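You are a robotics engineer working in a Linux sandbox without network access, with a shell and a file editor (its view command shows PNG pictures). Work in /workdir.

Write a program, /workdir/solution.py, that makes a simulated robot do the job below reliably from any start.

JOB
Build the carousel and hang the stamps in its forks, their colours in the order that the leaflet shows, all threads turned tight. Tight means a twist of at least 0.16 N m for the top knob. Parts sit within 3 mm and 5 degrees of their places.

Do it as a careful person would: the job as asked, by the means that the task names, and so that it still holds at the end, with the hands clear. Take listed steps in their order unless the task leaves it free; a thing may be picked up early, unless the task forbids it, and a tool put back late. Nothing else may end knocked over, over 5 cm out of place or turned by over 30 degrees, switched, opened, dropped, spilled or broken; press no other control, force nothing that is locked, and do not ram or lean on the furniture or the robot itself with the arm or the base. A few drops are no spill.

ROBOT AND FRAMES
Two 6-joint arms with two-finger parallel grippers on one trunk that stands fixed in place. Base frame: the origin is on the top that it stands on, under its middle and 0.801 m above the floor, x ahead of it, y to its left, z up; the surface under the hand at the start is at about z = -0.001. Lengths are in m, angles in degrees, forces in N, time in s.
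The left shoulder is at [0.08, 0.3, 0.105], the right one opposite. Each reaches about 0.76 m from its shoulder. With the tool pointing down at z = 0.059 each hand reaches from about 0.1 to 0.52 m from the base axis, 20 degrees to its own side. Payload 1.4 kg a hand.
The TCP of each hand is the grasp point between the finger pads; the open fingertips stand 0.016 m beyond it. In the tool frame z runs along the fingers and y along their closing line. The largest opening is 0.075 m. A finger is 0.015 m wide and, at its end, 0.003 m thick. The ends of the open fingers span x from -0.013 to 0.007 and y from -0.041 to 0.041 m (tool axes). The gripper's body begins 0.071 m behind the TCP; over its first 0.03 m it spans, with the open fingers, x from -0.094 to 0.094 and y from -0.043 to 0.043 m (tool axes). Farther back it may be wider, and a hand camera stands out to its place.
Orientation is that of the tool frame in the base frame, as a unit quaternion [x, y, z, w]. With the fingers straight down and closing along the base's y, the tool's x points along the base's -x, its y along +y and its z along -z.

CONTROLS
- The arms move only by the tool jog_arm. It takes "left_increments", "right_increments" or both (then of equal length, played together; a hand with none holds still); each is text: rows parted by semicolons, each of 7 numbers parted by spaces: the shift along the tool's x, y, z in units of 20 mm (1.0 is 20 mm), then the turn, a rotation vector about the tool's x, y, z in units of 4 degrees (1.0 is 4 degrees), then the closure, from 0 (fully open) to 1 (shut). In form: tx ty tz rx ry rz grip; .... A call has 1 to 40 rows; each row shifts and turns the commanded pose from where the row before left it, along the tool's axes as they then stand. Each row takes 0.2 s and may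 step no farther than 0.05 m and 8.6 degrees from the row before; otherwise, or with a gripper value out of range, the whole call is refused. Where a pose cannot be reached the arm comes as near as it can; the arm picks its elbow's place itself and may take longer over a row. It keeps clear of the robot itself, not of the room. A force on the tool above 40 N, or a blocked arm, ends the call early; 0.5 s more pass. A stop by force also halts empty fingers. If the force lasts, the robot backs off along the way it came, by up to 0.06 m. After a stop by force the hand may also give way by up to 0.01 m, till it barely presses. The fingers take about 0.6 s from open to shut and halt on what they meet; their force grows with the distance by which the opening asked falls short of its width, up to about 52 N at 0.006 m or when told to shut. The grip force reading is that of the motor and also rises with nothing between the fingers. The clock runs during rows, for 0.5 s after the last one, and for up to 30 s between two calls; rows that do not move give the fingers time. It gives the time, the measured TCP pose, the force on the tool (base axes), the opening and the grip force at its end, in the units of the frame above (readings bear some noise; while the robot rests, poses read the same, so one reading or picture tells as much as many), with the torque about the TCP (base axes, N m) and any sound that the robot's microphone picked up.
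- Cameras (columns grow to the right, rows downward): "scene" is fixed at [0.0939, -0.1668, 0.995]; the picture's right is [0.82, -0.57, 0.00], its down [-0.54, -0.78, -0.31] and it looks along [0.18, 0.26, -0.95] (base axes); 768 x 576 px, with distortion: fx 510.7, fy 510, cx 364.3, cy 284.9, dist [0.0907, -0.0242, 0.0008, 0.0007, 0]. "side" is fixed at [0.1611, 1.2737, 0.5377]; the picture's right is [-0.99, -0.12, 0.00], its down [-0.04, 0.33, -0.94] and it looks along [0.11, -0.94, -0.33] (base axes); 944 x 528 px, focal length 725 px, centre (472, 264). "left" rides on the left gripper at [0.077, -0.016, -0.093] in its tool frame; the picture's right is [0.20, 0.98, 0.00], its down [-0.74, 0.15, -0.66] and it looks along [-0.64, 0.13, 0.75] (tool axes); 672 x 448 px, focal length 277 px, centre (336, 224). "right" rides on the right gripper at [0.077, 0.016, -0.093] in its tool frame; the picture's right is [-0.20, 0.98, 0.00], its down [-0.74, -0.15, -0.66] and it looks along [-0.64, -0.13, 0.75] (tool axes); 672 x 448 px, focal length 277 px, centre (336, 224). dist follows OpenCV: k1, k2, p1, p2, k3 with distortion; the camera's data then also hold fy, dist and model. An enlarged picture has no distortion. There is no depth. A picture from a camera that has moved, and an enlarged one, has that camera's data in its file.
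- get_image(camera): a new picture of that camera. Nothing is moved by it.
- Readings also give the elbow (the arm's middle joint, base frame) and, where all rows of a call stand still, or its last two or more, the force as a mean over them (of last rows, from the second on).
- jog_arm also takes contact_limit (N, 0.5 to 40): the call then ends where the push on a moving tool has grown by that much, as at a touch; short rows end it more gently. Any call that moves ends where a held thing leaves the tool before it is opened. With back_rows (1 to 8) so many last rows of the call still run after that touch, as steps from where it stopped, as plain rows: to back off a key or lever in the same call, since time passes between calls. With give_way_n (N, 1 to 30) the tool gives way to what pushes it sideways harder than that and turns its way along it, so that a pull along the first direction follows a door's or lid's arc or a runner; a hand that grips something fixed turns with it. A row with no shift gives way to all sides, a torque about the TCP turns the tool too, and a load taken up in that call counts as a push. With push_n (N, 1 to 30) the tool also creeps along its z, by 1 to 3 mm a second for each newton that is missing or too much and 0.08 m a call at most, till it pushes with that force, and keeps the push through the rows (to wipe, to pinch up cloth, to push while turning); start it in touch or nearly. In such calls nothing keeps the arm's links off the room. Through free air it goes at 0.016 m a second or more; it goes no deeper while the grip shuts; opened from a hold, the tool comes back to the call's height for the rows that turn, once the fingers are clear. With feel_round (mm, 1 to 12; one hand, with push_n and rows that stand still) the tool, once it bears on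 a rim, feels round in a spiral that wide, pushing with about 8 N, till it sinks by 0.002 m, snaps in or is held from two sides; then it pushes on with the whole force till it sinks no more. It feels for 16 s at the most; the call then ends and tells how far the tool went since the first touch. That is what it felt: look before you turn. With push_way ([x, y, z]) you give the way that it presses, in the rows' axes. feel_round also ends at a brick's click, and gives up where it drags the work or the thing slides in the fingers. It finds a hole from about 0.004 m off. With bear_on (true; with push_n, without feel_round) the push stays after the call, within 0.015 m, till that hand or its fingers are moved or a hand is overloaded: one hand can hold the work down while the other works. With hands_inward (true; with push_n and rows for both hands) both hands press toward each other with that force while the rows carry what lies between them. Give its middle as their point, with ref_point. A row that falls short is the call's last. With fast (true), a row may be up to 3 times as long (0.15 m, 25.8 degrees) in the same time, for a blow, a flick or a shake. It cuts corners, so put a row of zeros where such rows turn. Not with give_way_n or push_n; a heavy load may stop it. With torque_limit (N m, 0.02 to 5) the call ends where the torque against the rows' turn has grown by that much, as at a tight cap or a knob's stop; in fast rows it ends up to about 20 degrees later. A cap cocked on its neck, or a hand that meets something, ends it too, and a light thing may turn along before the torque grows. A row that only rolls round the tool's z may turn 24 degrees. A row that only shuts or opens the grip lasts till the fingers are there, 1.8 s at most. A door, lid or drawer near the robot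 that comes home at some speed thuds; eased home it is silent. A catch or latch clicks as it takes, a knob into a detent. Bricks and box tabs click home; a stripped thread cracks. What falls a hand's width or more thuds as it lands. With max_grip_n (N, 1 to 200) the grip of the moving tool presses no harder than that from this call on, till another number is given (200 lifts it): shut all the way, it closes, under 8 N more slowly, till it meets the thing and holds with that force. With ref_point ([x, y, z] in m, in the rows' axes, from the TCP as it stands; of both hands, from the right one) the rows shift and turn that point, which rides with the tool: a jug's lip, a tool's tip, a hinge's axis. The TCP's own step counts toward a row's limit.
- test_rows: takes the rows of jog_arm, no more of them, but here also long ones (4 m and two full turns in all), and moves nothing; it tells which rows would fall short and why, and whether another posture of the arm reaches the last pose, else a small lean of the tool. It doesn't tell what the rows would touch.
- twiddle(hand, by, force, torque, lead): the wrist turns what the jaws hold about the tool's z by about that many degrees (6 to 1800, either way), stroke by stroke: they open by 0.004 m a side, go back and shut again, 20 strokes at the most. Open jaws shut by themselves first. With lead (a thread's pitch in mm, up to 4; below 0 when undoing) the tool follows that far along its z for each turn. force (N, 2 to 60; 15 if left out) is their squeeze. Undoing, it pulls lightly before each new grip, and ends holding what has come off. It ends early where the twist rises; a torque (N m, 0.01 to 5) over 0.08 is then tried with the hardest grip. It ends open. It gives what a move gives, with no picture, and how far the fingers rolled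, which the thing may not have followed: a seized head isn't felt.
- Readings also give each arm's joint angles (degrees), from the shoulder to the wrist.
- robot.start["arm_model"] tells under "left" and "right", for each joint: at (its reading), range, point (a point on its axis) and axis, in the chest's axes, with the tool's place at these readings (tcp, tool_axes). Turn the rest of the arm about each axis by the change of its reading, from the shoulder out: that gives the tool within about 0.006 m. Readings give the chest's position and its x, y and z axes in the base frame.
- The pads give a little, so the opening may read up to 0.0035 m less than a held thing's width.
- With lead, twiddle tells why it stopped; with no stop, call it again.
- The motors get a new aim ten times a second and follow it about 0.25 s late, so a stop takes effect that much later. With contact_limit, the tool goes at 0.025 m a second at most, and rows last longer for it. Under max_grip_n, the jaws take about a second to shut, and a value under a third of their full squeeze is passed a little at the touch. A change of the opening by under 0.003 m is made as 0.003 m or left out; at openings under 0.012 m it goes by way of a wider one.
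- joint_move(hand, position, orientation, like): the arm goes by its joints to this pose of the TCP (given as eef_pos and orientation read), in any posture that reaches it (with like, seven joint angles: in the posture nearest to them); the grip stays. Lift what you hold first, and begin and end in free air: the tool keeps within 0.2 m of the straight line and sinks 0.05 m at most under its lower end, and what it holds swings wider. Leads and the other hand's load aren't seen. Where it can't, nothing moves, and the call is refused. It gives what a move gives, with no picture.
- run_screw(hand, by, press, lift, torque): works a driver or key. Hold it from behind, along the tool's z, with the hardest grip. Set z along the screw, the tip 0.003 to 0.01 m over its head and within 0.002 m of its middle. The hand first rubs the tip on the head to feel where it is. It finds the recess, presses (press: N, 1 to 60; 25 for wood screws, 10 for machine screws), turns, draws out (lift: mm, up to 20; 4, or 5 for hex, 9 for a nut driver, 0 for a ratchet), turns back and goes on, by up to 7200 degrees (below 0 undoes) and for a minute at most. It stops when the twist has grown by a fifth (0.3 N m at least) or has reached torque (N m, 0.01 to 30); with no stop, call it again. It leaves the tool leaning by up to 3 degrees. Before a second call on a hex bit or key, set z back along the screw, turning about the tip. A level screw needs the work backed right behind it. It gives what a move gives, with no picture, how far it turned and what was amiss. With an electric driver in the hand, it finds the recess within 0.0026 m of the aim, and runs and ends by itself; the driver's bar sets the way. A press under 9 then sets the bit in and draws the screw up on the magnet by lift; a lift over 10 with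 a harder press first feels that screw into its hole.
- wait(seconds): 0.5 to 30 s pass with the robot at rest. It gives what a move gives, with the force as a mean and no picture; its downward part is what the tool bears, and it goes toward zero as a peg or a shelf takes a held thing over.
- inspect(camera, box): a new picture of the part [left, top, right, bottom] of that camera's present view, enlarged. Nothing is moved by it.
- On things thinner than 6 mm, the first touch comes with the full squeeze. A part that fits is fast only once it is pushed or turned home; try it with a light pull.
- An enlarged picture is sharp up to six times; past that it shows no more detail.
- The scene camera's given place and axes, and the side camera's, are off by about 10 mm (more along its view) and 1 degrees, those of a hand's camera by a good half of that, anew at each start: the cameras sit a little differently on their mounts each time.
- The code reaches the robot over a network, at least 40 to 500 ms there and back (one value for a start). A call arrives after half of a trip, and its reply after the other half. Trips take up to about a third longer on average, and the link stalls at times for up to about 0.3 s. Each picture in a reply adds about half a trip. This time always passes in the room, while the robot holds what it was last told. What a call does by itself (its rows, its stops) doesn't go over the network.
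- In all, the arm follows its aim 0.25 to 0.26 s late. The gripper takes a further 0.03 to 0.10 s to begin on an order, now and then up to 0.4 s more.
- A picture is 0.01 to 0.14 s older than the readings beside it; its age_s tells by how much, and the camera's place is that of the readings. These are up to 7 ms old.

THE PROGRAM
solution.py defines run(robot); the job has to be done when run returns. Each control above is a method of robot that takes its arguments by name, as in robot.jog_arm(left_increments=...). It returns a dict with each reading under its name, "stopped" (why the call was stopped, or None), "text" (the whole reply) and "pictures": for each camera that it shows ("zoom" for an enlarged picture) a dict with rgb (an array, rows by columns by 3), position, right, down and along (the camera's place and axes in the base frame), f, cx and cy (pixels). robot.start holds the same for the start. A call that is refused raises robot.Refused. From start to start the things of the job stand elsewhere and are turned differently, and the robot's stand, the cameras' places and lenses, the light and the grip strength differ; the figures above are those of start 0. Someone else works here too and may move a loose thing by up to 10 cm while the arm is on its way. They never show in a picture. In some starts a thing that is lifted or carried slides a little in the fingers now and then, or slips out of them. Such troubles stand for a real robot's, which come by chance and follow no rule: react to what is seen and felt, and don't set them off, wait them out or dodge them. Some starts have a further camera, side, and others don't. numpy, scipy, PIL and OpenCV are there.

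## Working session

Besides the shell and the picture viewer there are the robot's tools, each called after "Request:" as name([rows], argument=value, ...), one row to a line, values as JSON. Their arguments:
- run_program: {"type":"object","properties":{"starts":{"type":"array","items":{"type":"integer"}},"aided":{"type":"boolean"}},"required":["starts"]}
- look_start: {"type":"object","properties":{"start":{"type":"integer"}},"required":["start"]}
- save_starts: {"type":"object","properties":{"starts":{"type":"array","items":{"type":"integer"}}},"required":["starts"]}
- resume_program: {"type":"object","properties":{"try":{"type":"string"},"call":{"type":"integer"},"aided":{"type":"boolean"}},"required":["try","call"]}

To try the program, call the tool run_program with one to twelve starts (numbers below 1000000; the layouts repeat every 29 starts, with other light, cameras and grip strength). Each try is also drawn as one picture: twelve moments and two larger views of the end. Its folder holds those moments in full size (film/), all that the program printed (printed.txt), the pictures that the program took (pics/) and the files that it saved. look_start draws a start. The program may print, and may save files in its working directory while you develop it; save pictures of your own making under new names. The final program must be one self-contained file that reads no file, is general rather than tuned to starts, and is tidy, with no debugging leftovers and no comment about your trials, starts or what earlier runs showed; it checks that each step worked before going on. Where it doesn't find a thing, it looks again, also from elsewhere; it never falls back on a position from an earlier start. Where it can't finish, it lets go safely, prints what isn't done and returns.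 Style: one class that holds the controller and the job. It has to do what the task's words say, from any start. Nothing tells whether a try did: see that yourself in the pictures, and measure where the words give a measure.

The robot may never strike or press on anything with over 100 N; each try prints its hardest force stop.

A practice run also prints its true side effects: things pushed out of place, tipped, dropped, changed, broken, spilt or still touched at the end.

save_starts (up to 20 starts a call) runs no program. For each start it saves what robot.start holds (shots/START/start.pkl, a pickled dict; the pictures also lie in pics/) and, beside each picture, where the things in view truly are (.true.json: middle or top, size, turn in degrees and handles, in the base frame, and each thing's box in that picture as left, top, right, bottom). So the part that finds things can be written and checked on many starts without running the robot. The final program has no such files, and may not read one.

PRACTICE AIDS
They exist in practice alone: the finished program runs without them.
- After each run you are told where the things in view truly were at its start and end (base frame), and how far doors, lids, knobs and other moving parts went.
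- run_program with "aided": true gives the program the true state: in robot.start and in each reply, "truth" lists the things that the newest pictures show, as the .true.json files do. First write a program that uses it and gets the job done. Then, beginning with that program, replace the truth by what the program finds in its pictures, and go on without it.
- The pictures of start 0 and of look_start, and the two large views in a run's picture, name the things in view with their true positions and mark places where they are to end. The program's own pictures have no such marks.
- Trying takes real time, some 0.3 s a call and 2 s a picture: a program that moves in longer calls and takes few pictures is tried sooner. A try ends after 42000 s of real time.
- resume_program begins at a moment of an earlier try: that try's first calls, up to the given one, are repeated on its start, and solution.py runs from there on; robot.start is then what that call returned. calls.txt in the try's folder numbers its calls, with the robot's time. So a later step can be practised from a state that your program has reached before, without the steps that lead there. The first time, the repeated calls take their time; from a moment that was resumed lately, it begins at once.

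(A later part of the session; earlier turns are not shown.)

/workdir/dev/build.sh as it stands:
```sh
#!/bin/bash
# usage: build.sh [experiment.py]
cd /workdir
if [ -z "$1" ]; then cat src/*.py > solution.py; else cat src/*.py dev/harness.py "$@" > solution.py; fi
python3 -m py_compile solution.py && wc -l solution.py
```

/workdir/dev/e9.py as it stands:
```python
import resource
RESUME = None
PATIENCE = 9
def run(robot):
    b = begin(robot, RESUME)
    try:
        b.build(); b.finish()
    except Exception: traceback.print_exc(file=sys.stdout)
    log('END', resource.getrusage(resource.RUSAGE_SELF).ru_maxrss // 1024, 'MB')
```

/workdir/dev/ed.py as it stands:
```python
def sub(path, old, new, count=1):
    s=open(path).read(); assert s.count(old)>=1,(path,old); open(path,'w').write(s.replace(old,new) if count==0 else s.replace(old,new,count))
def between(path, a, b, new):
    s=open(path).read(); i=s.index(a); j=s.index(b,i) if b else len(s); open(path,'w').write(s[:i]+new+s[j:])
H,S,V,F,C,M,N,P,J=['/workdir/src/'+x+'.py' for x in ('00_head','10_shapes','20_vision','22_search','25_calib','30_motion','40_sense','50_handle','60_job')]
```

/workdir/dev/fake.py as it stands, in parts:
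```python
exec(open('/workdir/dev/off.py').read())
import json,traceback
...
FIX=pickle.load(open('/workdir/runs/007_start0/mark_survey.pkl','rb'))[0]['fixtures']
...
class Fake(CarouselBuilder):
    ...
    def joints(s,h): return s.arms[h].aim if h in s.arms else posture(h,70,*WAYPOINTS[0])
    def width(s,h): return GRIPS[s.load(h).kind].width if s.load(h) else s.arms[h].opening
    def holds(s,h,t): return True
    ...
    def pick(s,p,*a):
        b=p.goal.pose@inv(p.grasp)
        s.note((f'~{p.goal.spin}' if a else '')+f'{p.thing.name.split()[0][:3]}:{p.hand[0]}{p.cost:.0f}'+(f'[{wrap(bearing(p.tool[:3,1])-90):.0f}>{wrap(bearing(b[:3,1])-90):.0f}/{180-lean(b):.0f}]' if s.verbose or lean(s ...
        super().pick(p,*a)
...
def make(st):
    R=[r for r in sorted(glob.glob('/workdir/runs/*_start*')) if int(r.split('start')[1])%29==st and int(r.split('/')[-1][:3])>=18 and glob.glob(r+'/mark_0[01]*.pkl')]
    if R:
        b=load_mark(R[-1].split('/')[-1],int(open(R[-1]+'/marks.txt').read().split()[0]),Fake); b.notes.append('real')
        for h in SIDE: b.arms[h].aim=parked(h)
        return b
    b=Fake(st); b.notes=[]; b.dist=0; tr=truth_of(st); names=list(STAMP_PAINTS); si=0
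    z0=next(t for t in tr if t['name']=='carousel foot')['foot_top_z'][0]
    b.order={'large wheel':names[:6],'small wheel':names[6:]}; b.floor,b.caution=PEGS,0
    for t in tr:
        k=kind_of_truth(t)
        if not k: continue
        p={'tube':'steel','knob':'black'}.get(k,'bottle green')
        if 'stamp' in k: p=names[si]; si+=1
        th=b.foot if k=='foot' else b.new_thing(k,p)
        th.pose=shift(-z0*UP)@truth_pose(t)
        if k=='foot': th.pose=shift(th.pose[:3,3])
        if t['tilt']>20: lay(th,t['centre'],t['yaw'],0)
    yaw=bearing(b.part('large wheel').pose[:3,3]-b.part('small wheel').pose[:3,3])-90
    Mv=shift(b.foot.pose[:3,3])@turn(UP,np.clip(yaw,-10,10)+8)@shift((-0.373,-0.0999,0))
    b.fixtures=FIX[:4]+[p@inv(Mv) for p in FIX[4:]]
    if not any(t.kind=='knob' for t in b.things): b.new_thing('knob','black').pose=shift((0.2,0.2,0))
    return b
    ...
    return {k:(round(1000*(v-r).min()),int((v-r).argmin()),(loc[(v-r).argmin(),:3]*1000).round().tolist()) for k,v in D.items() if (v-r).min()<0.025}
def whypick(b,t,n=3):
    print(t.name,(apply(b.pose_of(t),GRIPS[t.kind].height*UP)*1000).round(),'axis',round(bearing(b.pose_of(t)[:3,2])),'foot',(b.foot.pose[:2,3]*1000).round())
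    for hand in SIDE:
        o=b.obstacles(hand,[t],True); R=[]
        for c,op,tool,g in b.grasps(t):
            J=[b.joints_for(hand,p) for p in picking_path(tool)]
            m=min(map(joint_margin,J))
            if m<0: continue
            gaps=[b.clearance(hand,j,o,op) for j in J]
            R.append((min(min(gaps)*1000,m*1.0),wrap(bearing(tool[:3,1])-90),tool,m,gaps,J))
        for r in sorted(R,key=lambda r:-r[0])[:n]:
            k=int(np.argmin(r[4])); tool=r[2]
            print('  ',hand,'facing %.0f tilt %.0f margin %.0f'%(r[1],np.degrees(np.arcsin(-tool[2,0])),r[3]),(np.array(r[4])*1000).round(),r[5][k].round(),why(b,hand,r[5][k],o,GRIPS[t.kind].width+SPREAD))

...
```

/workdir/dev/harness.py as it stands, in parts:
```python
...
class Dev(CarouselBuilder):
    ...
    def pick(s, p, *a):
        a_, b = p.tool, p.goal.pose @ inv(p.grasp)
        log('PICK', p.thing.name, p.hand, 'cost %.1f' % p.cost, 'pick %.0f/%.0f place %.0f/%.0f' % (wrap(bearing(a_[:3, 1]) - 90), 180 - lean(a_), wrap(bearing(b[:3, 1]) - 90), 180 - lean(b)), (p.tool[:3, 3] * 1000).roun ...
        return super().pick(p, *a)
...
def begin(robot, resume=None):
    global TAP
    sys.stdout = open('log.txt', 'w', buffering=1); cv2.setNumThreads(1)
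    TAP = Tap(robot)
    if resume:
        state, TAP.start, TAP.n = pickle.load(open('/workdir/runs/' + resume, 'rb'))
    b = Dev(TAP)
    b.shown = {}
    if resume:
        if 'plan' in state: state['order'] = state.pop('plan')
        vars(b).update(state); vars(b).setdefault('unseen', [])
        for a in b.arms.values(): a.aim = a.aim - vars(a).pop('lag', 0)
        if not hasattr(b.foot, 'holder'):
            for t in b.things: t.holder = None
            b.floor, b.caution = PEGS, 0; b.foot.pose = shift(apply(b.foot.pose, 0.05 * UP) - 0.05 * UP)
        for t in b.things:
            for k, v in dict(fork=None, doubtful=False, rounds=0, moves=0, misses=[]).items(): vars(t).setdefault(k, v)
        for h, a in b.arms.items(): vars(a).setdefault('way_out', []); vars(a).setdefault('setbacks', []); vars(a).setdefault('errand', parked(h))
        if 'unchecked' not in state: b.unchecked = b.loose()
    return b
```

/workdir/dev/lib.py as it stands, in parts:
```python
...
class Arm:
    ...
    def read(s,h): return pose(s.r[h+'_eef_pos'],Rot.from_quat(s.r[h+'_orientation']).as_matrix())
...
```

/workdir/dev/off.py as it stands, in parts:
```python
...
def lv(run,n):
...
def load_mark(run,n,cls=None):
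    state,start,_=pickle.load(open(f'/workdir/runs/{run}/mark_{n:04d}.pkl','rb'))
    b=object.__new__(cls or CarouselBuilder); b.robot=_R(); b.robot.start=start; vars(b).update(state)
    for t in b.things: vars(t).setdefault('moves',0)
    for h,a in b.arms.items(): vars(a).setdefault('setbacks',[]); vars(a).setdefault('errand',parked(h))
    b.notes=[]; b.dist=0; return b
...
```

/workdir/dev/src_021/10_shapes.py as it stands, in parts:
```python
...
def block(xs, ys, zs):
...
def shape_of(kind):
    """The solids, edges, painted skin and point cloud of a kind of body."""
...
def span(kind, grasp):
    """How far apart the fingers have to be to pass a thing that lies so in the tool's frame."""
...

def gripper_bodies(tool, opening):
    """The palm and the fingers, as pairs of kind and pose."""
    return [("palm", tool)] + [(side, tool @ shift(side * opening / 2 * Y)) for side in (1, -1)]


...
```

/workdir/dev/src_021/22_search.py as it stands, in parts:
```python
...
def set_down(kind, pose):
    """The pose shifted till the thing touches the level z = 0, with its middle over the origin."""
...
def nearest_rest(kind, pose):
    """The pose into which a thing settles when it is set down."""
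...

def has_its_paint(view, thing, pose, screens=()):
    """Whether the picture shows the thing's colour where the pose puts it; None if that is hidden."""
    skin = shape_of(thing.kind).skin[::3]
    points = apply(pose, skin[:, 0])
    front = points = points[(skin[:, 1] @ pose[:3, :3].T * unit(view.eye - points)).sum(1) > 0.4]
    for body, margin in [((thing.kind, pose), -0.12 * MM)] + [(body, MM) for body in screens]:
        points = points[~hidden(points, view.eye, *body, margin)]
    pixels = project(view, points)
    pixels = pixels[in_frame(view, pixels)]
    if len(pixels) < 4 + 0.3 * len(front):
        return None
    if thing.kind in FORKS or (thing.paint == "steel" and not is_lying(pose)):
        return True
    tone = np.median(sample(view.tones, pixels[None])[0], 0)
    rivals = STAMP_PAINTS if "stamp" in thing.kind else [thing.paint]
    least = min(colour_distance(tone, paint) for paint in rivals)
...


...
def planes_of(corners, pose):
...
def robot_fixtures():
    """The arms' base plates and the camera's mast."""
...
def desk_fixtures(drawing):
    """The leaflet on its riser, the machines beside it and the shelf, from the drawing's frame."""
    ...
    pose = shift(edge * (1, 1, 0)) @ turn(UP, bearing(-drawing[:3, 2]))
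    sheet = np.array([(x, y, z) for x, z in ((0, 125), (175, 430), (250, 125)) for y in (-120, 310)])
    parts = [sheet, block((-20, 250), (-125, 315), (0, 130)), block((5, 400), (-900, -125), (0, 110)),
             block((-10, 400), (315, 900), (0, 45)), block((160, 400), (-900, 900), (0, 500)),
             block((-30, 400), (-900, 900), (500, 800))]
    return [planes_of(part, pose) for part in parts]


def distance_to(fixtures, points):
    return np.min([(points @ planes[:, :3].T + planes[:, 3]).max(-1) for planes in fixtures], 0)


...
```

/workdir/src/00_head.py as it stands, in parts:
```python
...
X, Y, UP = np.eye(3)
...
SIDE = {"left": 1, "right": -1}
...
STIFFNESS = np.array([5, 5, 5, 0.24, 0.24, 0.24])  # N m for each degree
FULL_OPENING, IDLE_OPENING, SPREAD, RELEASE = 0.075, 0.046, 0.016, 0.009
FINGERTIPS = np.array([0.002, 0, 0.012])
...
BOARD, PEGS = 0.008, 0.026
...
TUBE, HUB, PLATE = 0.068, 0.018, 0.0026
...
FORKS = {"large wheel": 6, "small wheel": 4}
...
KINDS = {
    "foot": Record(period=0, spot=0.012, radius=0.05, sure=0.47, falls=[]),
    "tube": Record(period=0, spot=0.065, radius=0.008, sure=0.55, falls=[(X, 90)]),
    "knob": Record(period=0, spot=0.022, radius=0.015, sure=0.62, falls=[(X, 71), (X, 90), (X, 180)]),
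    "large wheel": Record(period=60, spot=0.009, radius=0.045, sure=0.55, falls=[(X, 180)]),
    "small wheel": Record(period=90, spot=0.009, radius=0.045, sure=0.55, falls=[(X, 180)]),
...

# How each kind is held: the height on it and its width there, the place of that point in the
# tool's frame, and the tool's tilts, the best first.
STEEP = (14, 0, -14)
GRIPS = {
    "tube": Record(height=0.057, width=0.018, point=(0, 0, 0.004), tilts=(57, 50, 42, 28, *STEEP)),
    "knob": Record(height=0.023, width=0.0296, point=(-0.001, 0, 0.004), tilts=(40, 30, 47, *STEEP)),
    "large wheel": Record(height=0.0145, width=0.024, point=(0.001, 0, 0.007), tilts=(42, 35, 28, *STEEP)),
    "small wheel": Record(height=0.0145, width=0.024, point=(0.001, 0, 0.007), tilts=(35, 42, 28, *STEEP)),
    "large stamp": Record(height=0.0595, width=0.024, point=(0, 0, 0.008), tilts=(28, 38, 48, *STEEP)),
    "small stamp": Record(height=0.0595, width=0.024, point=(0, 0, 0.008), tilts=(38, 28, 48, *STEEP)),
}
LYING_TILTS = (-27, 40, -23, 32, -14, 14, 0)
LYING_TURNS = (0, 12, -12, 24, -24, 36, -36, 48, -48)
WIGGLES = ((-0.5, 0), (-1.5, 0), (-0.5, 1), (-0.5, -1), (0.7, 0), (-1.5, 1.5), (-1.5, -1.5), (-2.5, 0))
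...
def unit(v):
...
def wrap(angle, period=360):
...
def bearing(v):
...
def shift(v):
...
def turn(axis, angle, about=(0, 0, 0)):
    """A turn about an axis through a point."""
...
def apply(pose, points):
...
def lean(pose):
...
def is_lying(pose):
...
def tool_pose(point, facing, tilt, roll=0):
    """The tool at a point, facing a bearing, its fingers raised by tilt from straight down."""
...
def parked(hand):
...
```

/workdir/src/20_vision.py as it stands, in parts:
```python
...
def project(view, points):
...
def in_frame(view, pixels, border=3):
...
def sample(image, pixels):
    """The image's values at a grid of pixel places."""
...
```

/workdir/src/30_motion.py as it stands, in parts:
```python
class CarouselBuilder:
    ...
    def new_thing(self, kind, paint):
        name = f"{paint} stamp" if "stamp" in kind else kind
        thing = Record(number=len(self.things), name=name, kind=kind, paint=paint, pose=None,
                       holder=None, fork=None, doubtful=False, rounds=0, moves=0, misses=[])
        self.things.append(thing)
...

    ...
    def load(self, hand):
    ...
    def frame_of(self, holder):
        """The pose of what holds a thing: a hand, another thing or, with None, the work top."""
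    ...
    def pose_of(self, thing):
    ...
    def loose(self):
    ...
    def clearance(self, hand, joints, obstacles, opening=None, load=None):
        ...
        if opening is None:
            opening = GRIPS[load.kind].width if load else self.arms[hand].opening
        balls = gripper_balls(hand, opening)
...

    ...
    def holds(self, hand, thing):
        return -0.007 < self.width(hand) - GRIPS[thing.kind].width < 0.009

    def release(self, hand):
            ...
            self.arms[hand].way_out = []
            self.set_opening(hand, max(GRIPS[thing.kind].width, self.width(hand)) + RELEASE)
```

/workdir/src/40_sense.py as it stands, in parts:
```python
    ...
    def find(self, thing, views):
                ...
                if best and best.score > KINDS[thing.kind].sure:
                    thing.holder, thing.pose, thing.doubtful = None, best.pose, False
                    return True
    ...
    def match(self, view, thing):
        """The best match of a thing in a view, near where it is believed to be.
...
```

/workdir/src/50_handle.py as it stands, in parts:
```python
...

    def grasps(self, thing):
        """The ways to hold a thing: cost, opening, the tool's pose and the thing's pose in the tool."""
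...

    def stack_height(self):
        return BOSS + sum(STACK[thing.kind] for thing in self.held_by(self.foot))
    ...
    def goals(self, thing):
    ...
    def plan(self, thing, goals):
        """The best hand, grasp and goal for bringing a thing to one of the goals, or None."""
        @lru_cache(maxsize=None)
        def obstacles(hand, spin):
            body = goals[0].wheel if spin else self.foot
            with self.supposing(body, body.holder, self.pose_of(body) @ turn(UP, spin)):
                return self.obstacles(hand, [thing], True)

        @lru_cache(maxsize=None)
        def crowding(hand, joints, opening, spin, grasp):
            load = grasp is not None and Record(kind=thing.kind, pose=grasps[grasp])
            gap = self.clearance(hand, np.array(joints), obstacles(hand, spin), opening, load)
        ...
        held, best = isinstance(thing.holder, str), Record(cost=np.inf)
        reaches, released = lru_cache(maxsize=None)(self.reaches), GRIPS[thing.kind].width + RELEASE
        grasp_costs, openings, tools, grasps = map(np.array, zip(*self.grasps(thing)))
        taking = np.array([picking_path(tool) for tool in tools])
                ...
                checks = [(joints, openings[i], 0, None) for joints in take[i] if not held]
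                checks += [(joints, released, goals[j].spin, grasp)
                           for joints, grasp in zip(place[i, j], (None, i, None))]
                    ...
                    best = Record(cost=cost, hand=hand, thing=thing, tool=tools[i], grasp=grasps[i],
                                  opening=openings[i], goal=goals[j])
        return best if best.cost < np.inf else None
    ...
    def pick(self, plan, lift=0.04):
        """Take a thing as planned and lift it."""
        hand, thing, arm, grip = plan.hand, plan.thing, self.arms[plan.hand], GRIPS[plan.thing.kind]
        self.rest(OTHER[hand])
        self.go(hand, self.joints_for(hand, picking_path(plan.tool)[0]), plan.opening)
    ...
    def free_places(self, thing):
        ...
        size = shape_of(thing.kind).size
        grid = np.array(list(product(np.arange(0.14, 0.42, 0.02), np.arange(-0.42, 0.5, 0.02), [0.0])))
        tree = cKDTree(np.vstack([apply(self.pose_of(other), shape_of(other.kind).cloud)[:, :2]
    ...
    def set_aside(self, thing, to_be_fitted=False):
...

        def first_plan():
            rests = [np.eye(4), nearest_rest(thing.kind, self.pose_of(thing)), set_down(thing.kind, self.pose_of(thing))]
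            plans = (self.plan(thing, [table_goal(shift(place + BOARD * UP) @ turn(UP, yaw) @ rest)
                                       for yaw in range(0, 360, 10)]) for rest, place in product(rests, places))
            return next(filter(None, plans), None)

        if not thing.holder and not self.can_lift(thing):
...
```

View /tmp/m.png

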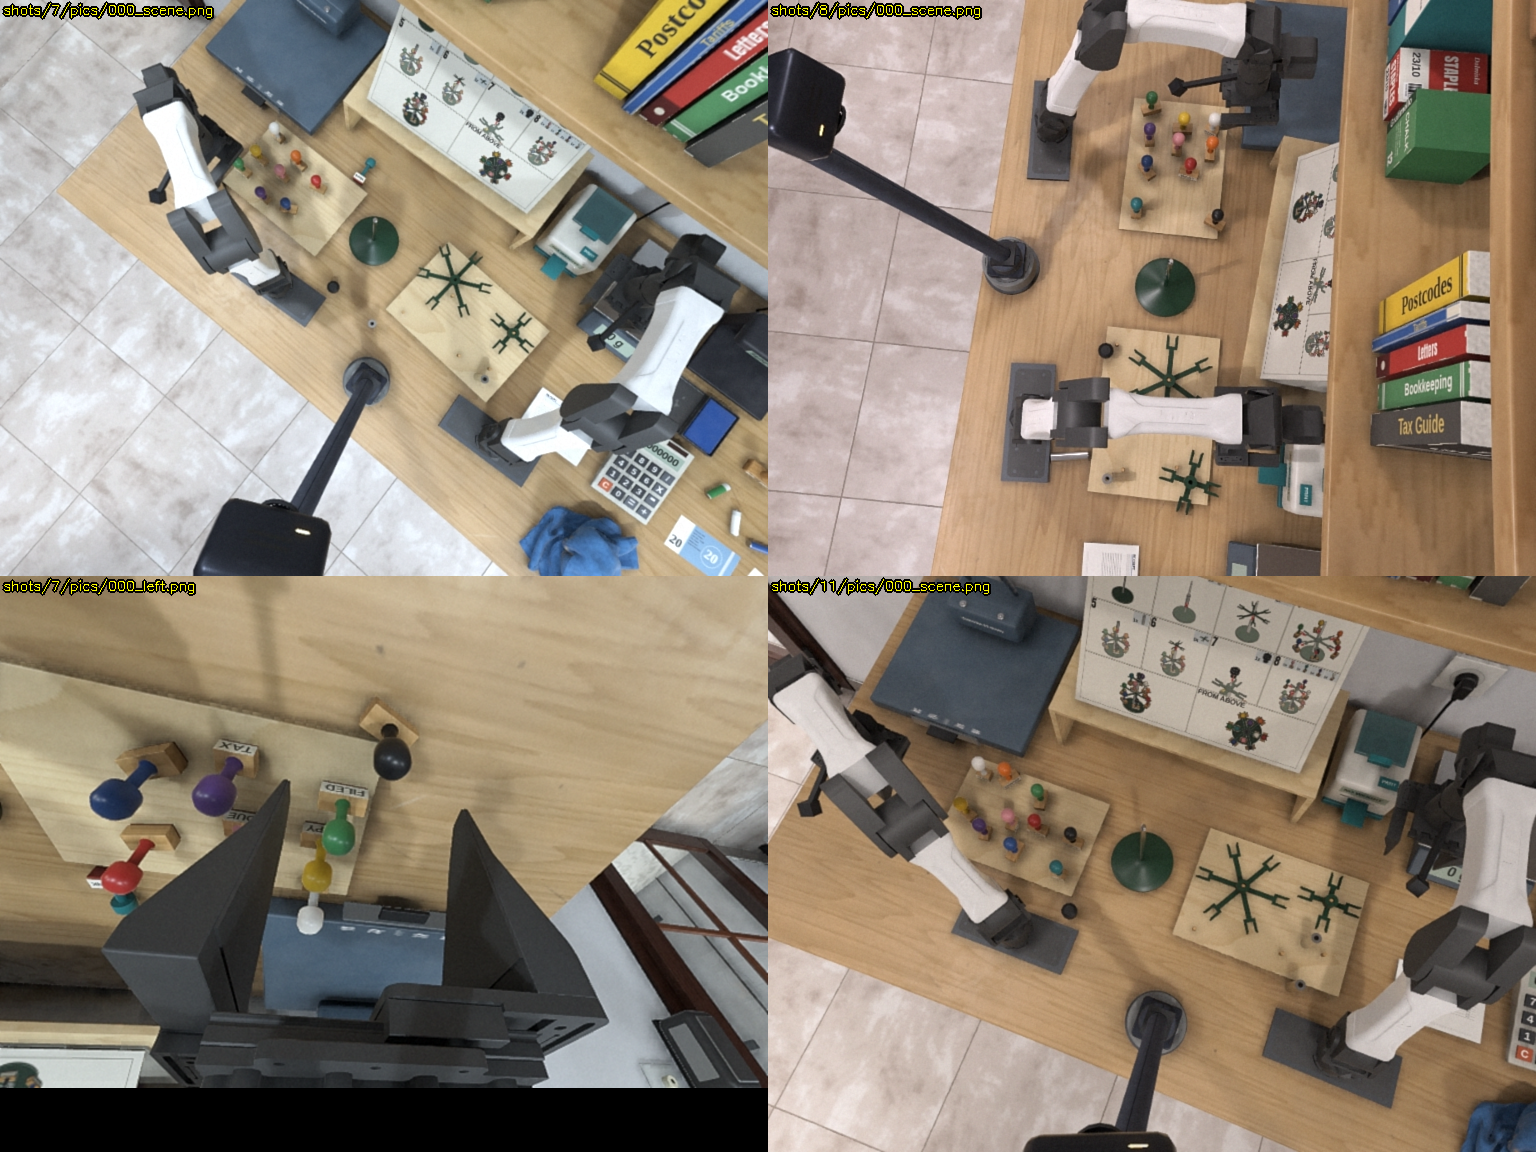

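```bash
cd /workdir && cat > /tmp/t.py <<'E'
exec(open('/workdir/dev/off.py').read())
from scipy.spatial import HalfspaceIntersection
from scipy.optimize import linprog
def corners(pl):
    r=linprog([0,0,0,-1],A_ub=np.c_[pl[:,:3],np.ones(len(pl))],b_ub=-pl[:,3],bounds=[(None,None)]*4); return HalfspaceIntersection(pl,r.x[:3]).intersections
rows=[]
for run in ['018_start4','018_start7','018_start11','021_start34','021_start38','021_start41']:
    b=load_mark(run,int(open(f'runs/{run}/marks.txt').read().split()[0])); pl=b.fixtures[5]; c=corners(pl)
    ax=-pl[pl[:,0].argmin(),:3]; ay=np.cross(UP,ax); o=c[(c@(ax+ay+UP)).argmin()]+0.02*ax+0.125*ay
    ims=[]
    V=[]
    for f in sorted(glob.glob(f'runs/{run}/views/*.pkl')):
        d=pickle.load(open(f,'rb'))
        if d['camera'] in SIDE and d['n']>int(open(f'runs/{run}/marks.txt').read().split()[0]):
            v=Record(**d); 
            for y in (-0.08,0,0.1,0.2,0.28):
                p=o+y*ay+0.12*UP
                if in_frame(v,project(v,p),60): V.append((np.degrees(np.arctan2((v.eye-p)[2],(p-v.eye)@ax)),d['n'],y))
        elif d['camera']=='scene' and d['n']>100 and d['radius']<0.2:
            v=Record(**d); p=o+0.1*ay+0.12*UP
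            if in_frame(v,project(v,p),40): V.append((np.degrees(np.arctan2((v.eye-p)[2],(p-v.eye)@ax)),d['n'],0.1))
    V.sort()
    for el,n,y in (V[0],V[-1]):
        v=lv(run,n); t=np.arange(-0.04,0.04,0.0003); A,B=np.meshgrid(t[::2],t[::-1])
        g=o+y*ay+0.12*UP-A[...,None]*ay*0.5+B[...,None]*(UP if el<45 else ax)
        im=sample(v.rgb,project(v,g))[...,::-1].copy()
        for k in range(-3,4): r=int(len(t)/2-k*0.01/0.0003); cv2.line(im,(0,r),(12+20*(k==0),r),(0,0,255),1)
        cv2.putText(im,f'{run[9:]} {el:.0f}',(40,14),0,0.45,(255,0,0)); rows.append(im)
cv2.imwrite('/tmp/m.png',np.hstack(rows))
E
python3 /tmp/t.py
```

```text
(no output)
```

View /tmp/m.png

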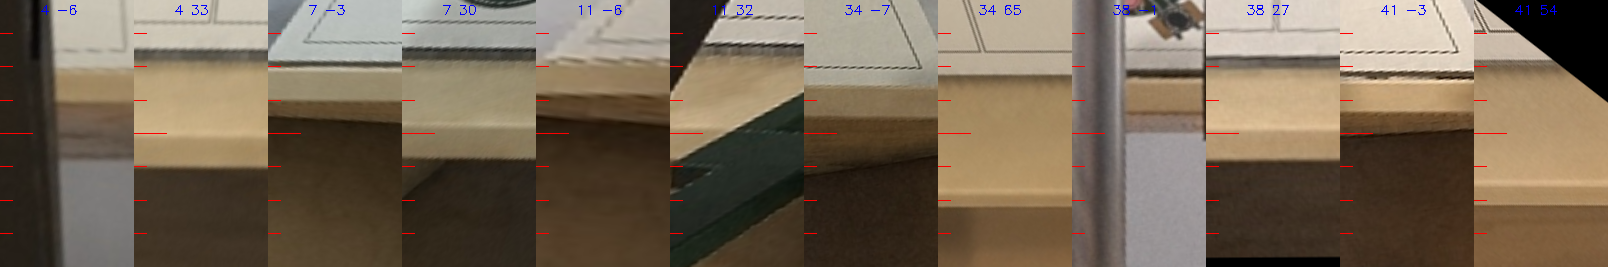

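```bash
cd /workdir && cat > /tmp/t.py <<'E'
exec(open('/workdir/dev/off.py').read())
from scipy.spatial import HalfspaceIntersection
from scipy.optimize import linprog
def corners(pl):
    r=linprog([0,0,0,-1],A_ub=np.c_[pl[:,:3],np.ones(len(pl))],b_ub=-pl[:,3],bounds=[(None,None)]*4); return HalfspaceIntersection(pl,r.x[:3]).intersections
rows=[]
for run in ['018_start4','018_start7','018_start11','021_start34','021_start38','021_start39','021_start41']:
    b=load_mark(run,int(open(f'runs/{run}/marks.txt').read().split()[0])); pl=b.fixtures[5]; c=corners(pl)
    ax=-pl[pl[:,0].argmin(),:3]; ay=np.cross(UP,ax); o=c[(c@(ax+ay+UP)).argmin()]+0.02*ax+0.125*ay
    A,B=np.meshgrid(np.arange(0.4,-0.2,-0.0005),np.arange(0.145,0.085,-0.0005)); g=o-0.026*ax+A[...,None]*ay+B[...,None]*UP
    im=np.zeros(g.shape,'u1')
    for f in sorted(glob.glob(f'runs/{run}/views/*.pkl')):
        d=pickle.load(open(f,'rb'))
        if d['camera']=='scene' and 110<d['n']<200 and d['radius']==0.22:
            v=lv(run,d['n']); px=project(v,g); m=in_frame(v,px); im[m]=sample(v.rgb,px)[...,::-1][m]
    for y in (-0.125,-0.1,0.29,0.315): x=int((0.4-y)/0.0005); cv2.line(im,(x,0),(x,25),(0,0,255),1); cv2.line(im,(x,100),(x,125),(0,0,255),1)
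    rows.append(im)
cv2.imwrite('/tmp/m.png',np.vstack(rows))
E
python3 /tmp/t.py
```

```text
(no output)
```

View /tmp/m.png

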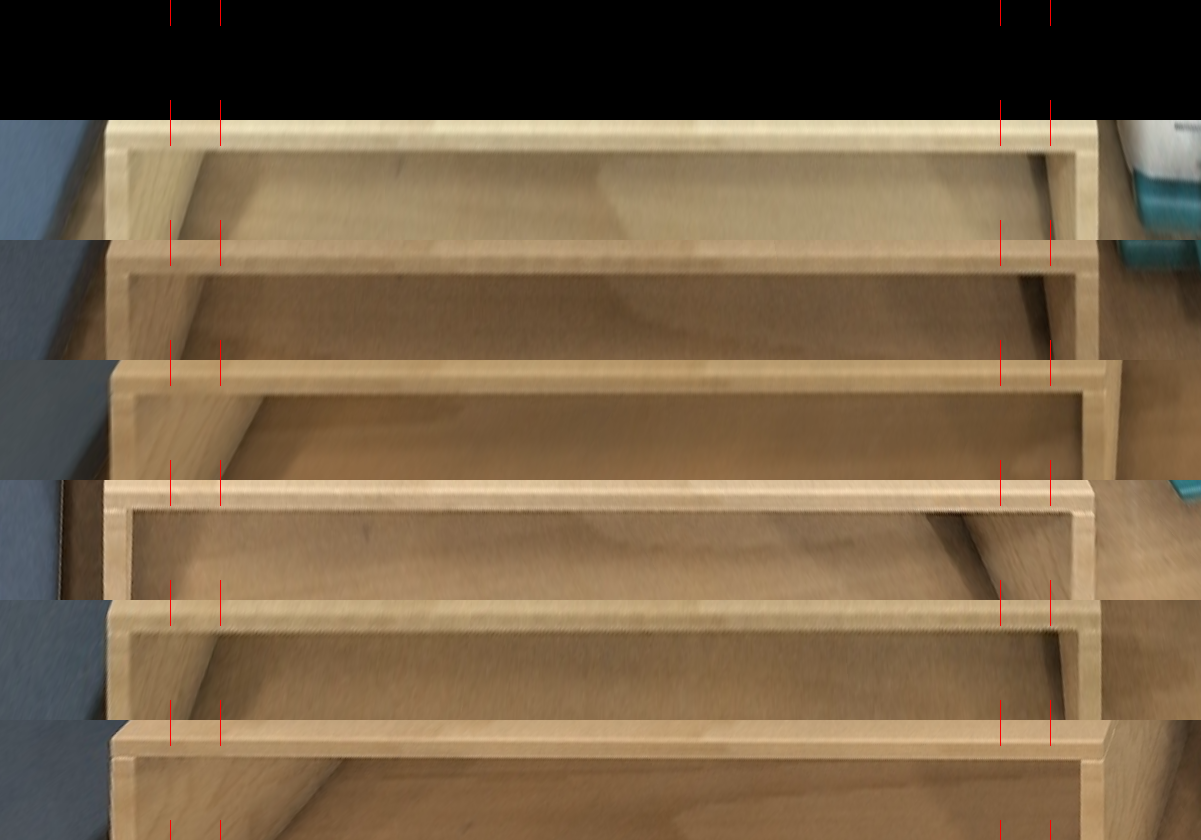

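```bash
cd /workdir && python3 - <<'E'
exec(open('dev/ed.py').read())
between(F,'    sheet = np.array([(x, y, z)','def distance_to(','''    sheet = np.array([(x, y, z) for x, z in ((0, 125), (175, 430), (250, 125)) for y in (-120, 310)])
    riser = [block((-29, 250), (-154, 350), (125, 141)), block((-29, 250), (-154, -135), (0, 141)),
             block((-29, 250), (332, 350), (0, 141))]
    machines = [block((5, 400), (-900, -154), (0, 110)), block((-10, 400), (350, 900), (0, 45))]
    shelf = [block((160, 400), (-900, 900), (0, 500)), block((-30, 400), (-900, 900), (500, 800))]
    return [planes_of(part, pose) for part in [sheet] + riser + machines + shelf]


''')
sub(H,'FULL_OPENING, IDLE_OPENING, SPREAD, RELEASE = 0.075, 0.046, 0.016, 0.009','FULL_OPENING, IDLE_OPENING = 0.075, 0.046\nSPREAD, NARROW, RELEASE = 0.016, 0.01, 0.009')
between(H,'# How each kind is held','LYING_TILTS','''# How each kind is held: the height on it and its width there, the place of that point in the
# tool's frame, and the tool's tilts, the best first.
STEEP, SHALLOW = (14, 0, -14), (0, 0, 0.008)
GRIPS = {
    "tube": Record(height=0.057, width=0.018, point=(0, 0, 0.004), tilts=(57, 50, 42, 28)),
    "knob": Record(height=0.023, width=0.0296, point=(-0.001, 0, 0.004), tilts=(40, 30, 47)),
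    "large wheel": Record(height=0.0145, width=0.024, point=(0.001, 0, 0.007), tilts=(42, 35, 28)),
    "small wheel": Record(height=0.0145, width=0.024, point=(0.001, 0, 0.007), tilts=(35, 42, 28)),
    "large stamp": Record(height=0.0595, width=0.024, point=SHALLOW, tilts=(28, 38, 48)),
    "small stamp": Record(height=0.0595, width=0.024, point=SHALLOW, tilts=(38, 28, 48)),
}
OTHER_HEIGHTS = {"tube": [0.04], "large stamp": [0.056, 0.01], "small stamp": [0.056, 0.01]}
''')
sub(S,'def gripper_bodies(','''def grips_for(kind, pose):
    """The grips for a thing that stands or lies so: the usual one, then those for cramped places."""
    usual = GRIPS[kind]
    if not is_lying(pose):
        return [Record(height=usual.height, width=usual.width, point=point, tilts=tilts, spread=spread)
                for point, tilts, spread in ((usual.point, (*usual.tilts, *STEEP), SPREAD),
                                             (0.0095 * UP, (*usual.tilts, 21, 56, *STEEP), NARROW))]
    cloud, across = shape_of(kind).cloud, unit(np.cross(pose[:3, 2], UP)) @ pose[:3, :3]
    return [Record(height=height, width=np.ptp(cloud[np.abs(cloud[:, 2] - height) < 0.003] @ across),
                   point=SHALLOW, tilts=LYING_TILTS, spread=spread)
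            for height in [usual.height] + OTHER_HEIGHTS.get(kind, []) for spread in (SPREAD, NARROW)]


def grasps_for(kind, pose, grip):
    """The ways to take a grip: cost, opening, the tool's pose and the thing's pose in the tool."""
    poses, ways = [pose] + [pose @ turn(X, 180, TUBE / 2 * UP)] * (kind == "tube"), []
    for pose in poses if is_lying(pose) else [min(poses, key=lean)]:
        facings = [(0, facing) for facing in range(0, 360, 10)]
        if is_lying(pose):
            facings = [(abs(angle) / 5, bearing(pose[:3, 2]) + end + angle)
                       for end in (0, 180) for angle in LYING_TURNS]
        elif kind in FORKS:
            spoke, period = bearing(-pose[:3, 0]), KINDS[kind].period
            facings = [(max(24 - abs(wrap(facing - spoke, period)), 0) / 5, facing) for _, facing in facings]
        for (cost, facing), (rank, tilt) in product(facings, enumerate(grip.tilts)):
            tool = tool_pose(apply(pose, grip.height * UP), facing, tilt) @ inv(shift(grip.point))
            excess = max(span(kind, inv(tool) @ pose) - grip.width, 0) * is_lying(pose)
            opening = grip.width + grip.spread + 0.8 * excess
            if excess < 1.5 * grip.spread and opening < FULL_OPENING:
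                ways.append((cost + 0.7 * rank + excess / 0.003, opening, tool, inv(tool) @ pose))
    return ways


def gripper_bodies(''')
between(P,'    def grasps(self','    def stack_height(','')
sub(P,'''        """The best hand, grasp and goal for bringing a thing to one of the goals, or None."""
''','''        """The best hand, grasp and goal for bringing a thing to one of the goals, or None."""
        if isinstance(thing.holder, str):
            return self.plan_with(thing, goals, thing.grip, [(0, 0, self.tool(thing.holder), thing.pose)])
        pose = self.pose_of(thing)
        plans = (self.plan_with(thing, goals, grip, grasps_for(thing.kind, pose, grip))
                 for grip in grips_for(thing.kind, pose))
        return next(filter(None, plans), None)

    def plan_with(self, thing, goals, grip, ways):
''')
sub(P,'''        reaches, released = lru_cache(maxsize=None)(self.reaches), GRIPS[thing.kind].width + RELEASE
        grasp_costs, openings, tools, grasps = map(np.array, zip(*self.grasps(thing)))''','''        reaches = lru_cache(maxsize=None)(self.reaches)
        grasp_costs, openings, tools, grasps = map(np.array, zip(*ways))''')
sub(P,'checks += [(joints, released, goals[j].spin, grasp)','checks += [(joints, grip.width + RELEASE, goals[j].spin, grasp)')
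sub(P,'opening=openings[i], goal=goals[j])','grip=grip, opening=openings[i], goal=goals[j])')
sub(P,'self.arms[plan.hand], GRIPS[plan.thing.kind]\n        self.rest','self.arms[plan.hand], plan.grip\n        thing.grip = grip\n        self.rest')
sub(M,'opening = GRIPS[load.kind].width if load','opening = load.grip.width if load')
sub(M,'self.width(hand) - GRIPS[thing.kind].width < 0.009','self.width(hand) - thing.grip.width < 0.009')
sub(M,'max(GRIPS[thing.kind].width, self.width(hand))','max(thing.grip.width, self.width(hand))')
sub(M,'holder=None, fork=None,','grip=GRIPS.get(kind), holder=None, fork=None,')
sub(N,'thing.holder, thing.pose, thing.doubtful = None, best.pose, False','thing.holder, thing.pose, thing.doubtful = None, grounded(thing.kind, best), False')
sub(F,'def has_its_paint(','''def grounded(kind, match):
    """A match's pose, shifted along the line of sight if it lies below the work top or over a board."""
    lowest = apply(match.pose, shape_of(kind).cloud)[:, 2].min()
    sight = apply(match.pose, shape_of(kind).middle) - match.view.eye
    return shift(sight * (np.clip(lowest, 0, BOARD) - lowest) / sight[2]) @ match.pose


def has_its_paint(''')
between(P,'        def first_plan():','            plans = (self.plan(thing, [table_goal','''        def first_plan():
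            kind, pose = thing.kind, self.pose_of(thing)
            rests = [np.eye(4), nearest_rest(kind, pose), set_down(kind, pose)]
            if lean(pose) > 140:
                rests[1] = nearest_rest(kind, turn(self.frame_of(thing.holder)[:3, 1], 90) @ pose)
''')
s=open('dev/fake.py').read()
s=s.replace("GRIPS[s.load(h).kind].width","s.load(h).grip.width").replace("b.grasps(t)","grasps_for(t.kind,b.pose_of(t),grips_for(t.kind,b.pose_of(t))[gi])").replace("def whypick(b,t,n=3)","def whypick(b,t,n=3,gi=0)")
s=s.replace("""        for h in SIDE: b.arms[h].aim=parked(h)
""","""        for h in SIDE: b.arms[h].aim=parked(h)
        for t in b.loose(): t.pose=shift(max(-apply(t.pose,shape_of(t.kind).cloud)[:,2].min(),0)*UP)@t.pose
""").replace("b.fixtures=FIX[:4]+[p@inv(Mv) for p in FIX[4:]]","b.fixtures=refix(FIX[:4]+[p@inv(Mv) for p in FIX[4:]])")
s=s.replace("+f'{p.thing.name.split()[0][:3]}:","+('' if p.grip.spread==SPREAD and p.grip.height==GRIPS[p.thing.kind].height else f'*{p.grip.height*1000:.0f}*')+f'{p.thing.name.split()[0][:3]}:")
open('dev/fake.py','w').write(s)
s=open('dev/off.py').read()
s=s.replace("for t in b.things: vars(t).setdefault('moves',0)","for t in b.things: vars(t).setdefault('moves',0); vars(t).setdefault('grip',GRIPS.get(t.kind))\n    b.fixtures=refix(b.fixtures)")
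s+='''
from scipy.spatial import HalfspaceIntersection
from scipy.optimize import linprog
def corners(pl):
    r=linprog([0,0,0,-1],A_ub=np.c_[pl[:,:3],np.ones(len(pl))],b_ub=-pl[:,3],bounds=[(None,None)]*4); return HalfspaceIntersection(pl,r.x[:3]).intersections
def refix(fx):
    if len(fx)!=10: return fx
    pl=fx[5]; c=corners(pl); ax=-pl[pl[:,0].argmin(),:3]; ay=np.cross(UP,ax); o=c[(c@(ax+ay+UP)).argmin()]+0.02*ax+0.125*ay
    D=shift(o+0.125*UP); D[:3,:3]=np.c_[-ay,UP,-ax]; return robot_fixtures()+desk_fixtures(D)
'''
open('dev/off.py','w').write(s)
E
dev/F
```

```text
0 16 True 19s tub:l4 lar:l4 bla:l2 red:l2 blu:l5 ~-90red:l9 yel:l3 ora:l6 ~-90yel:l9 gre:l3 tub:l1 sma:r1 kno:l1 screw:l40/105 whi:l2 pur:l2 ~90whi:l9 pin:l2 ~90pin:l9 tea:l3
1 16 True 18s tub:l4 lar:l4 bla:l2 blu:l2 red:l5 ~30blu:l7 gre:l4 ~90gre:l9 yel:l2 ~90yel:l9 ora:l4 tub:l1 sma:r2 kno:l1 screw:l40/105 pur:l2 ~-90*60*pur:l28 pin:l3 tea:l6 ~-90pin:l10 whi:l8
3 16 True 20s tub:l4 lar:l4 yel:l2 gre:l2 blu:l6 ora:l6 ~-90gre:l10 bla:l2 ~-90bla:l9 red:l3 tub:l1 sma:l3 kno:l2 screw:l40/105 pin:l2 whi:l3 ~-90whi:l13 pur:l3 ~-90pur:l13 ~-60pin:r10 tea:l3
4 16 True 25s real tub:l5 lar:r4 ora:l2 ~30ora:l8 red:l2 bla:l3 ~-60red:l8 yel:l3 blu:r5 ~-60ora:l8 gre:l3 tub:r3 sma:r0 kno:l1 screw:r46/105 pin:l2 tea:l3 ~-90pin:l10 whi:l2 pur:r4
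5 16 True 28s real kno:l12[-112>-177/42] ASIDE[140. 100.]0 tub:l5 lar:l4 gre:l2 yel:l3 ora:l6 ~90yel:l10 red:l4 ~60yel:r8 bla:l4 blu:l12 tub:l1 sma:l1 kno:l2 screw:l40/90 whi:l4 pin:l5 ~-90*60*pin:l31 ~-30whi:l14 pur:l3 ~-60pur:l10 tea:r14
6 16 True 22s real tea:r13[103>159/52] ASIDE[140.  80.]0 tub:l3 lar:l4 red:l2 bla:l2 ora:l5 blu:l6 ~90bla:l10 gre:l3 ~90bla:r9 yel:l4 tub:l0 sma:r1 kno:r1 screw:l46/105 tea:l3 pur:l8 ~90tea:r11 whi:l6 ~90pur:r11 pin:l4
7 16 True 26s real *10*tea:l1[1>-69/40] ASIDE[128. -48.]88 tea:r4[111>-40/48] ASIDE[140. -80.]0 tub:r4 lar:l4 red:l2 bla:l4 blu:l6 ora:l7 ~90bla:l10 gre:l4 ~90gre:l10 yel:l3 tub:l1 sma:l2 kno:r8 screw:l40/90 pin:l3 whi:l4 ~-90*60*pin:l34 tea:r4 pur:l5
8 16 False 24s tub:r19[42>80/68] ASIDE[160.  40.]0 tub:r4 lar:r4 blu:l3 gre:l3 ~30gre:l7 yel:l4 red:r9 ~90yel:l9 ~60gre:r8 ora:l10 ERR(the black stamp cannot be brought to its place)
9 16 True 24s real tub:l4 lar:l4 gre:l2 blu:l4 yel:l5 bla:l6 ~-90blu:l9 red:l3 ~-60red:l8 ora:l3 tub:l0 sma:r1 kno:r1 screw:l40/105 pin:l3 whi:l3 ~-90whi:l11 pur:l3 ~-90pur:l12 ~-30pin:r8 tea:l4
10 16 True 22s real tub:r4 lar:l4 bla:l2 red:l2 blu:l6 ora:l6 ~-90red:l10 yel:l4 ~-90yel:l10 gre:l3 tub:l0 sma:l2 kno:l1 screw:l40/105 pur:l3 tea:l4 ~90tea:r12 whi:l3 ~90pur:r12 pin:l4
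11 16 True 27s real tub:l4 lar:r4 ora:l2 red:l5 yel:l6 bla:l7 ~-90ora:l10 gre:l4 ~-90gre:l9 blu:l3 tub:l1 sma:r1 kno:r6 screw:l46/105 whi:l3 pur:l3 ~90pur:r11 pin:l7 ~-90pur:r11 ~-30pur:l8 tea:r10
12 16 True 19s tub:r4 lar:l4 bla:l2 red:l3 ora:l7 ~60bla:l8 blu:l3 ~60blu:l8 gre:l2 ~30gre:l7 yel:l2 tub:l1 sma:r1 kno:l1 screw:l40/105 pin:l2 whi:l3 ~-90whi:l10 pur:l3 ~90whi:l10 ~30pin:l7 tea:l14
13 16 True 19s tub:l5 lar:l4 red:l2 ora:l2 bla:l7 yel:l7 ~-90ora:l10 gre:l3 ~-90gre:l10 blu:l3 tub:l1 sma:l1 kno:l1 screw:l40/90 pur:l3 tea:l6 ~90*60*tea:l30 whi:l3 ~90*60*pur:l30 pin:l7
14 16 True 16s tub:l4 lar:l4 bla:l2 red:l3 blu:l7 ora:l7 ~90bla:l9 gre:l3 ~90gre:l9 yel:l3 tub:l1 sma:r1 kno:l1 screw:l40/105 pin:l3 whi:l3 ~-90*60*pin:l29 pur:l4 ~-90*60*pin:r27 ~-60pin:r8 tea:l4
```

```bash
cd /workdir && python3 - <<'E'
exec(open('dev/ed.py').read())
sub(P,"for grip in grips_for(thing.kind, pose))","for grip in grips_for(thing.kind, pose)[:1 if thing.holder else None])")
sub(P,"np.arange(0.14, 0.42, 0.02)","np.arange(0.16, 0.42, 0.02)")
sub('dev/harness.py',"dict(fork=None,","dict(grip=GRIPS.get(t.kind), fork=None,")
sub('dev/harness.py',"'cost %.1f' % p.cost,","'cost %.1f' % p.cost, 'grip %.0f/%.0f' % (p.grip.height * 1000, p.grip.spread * 1000),")
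E
dev/build.sh dev/e9.py
```

```text
2341 solution.py
```

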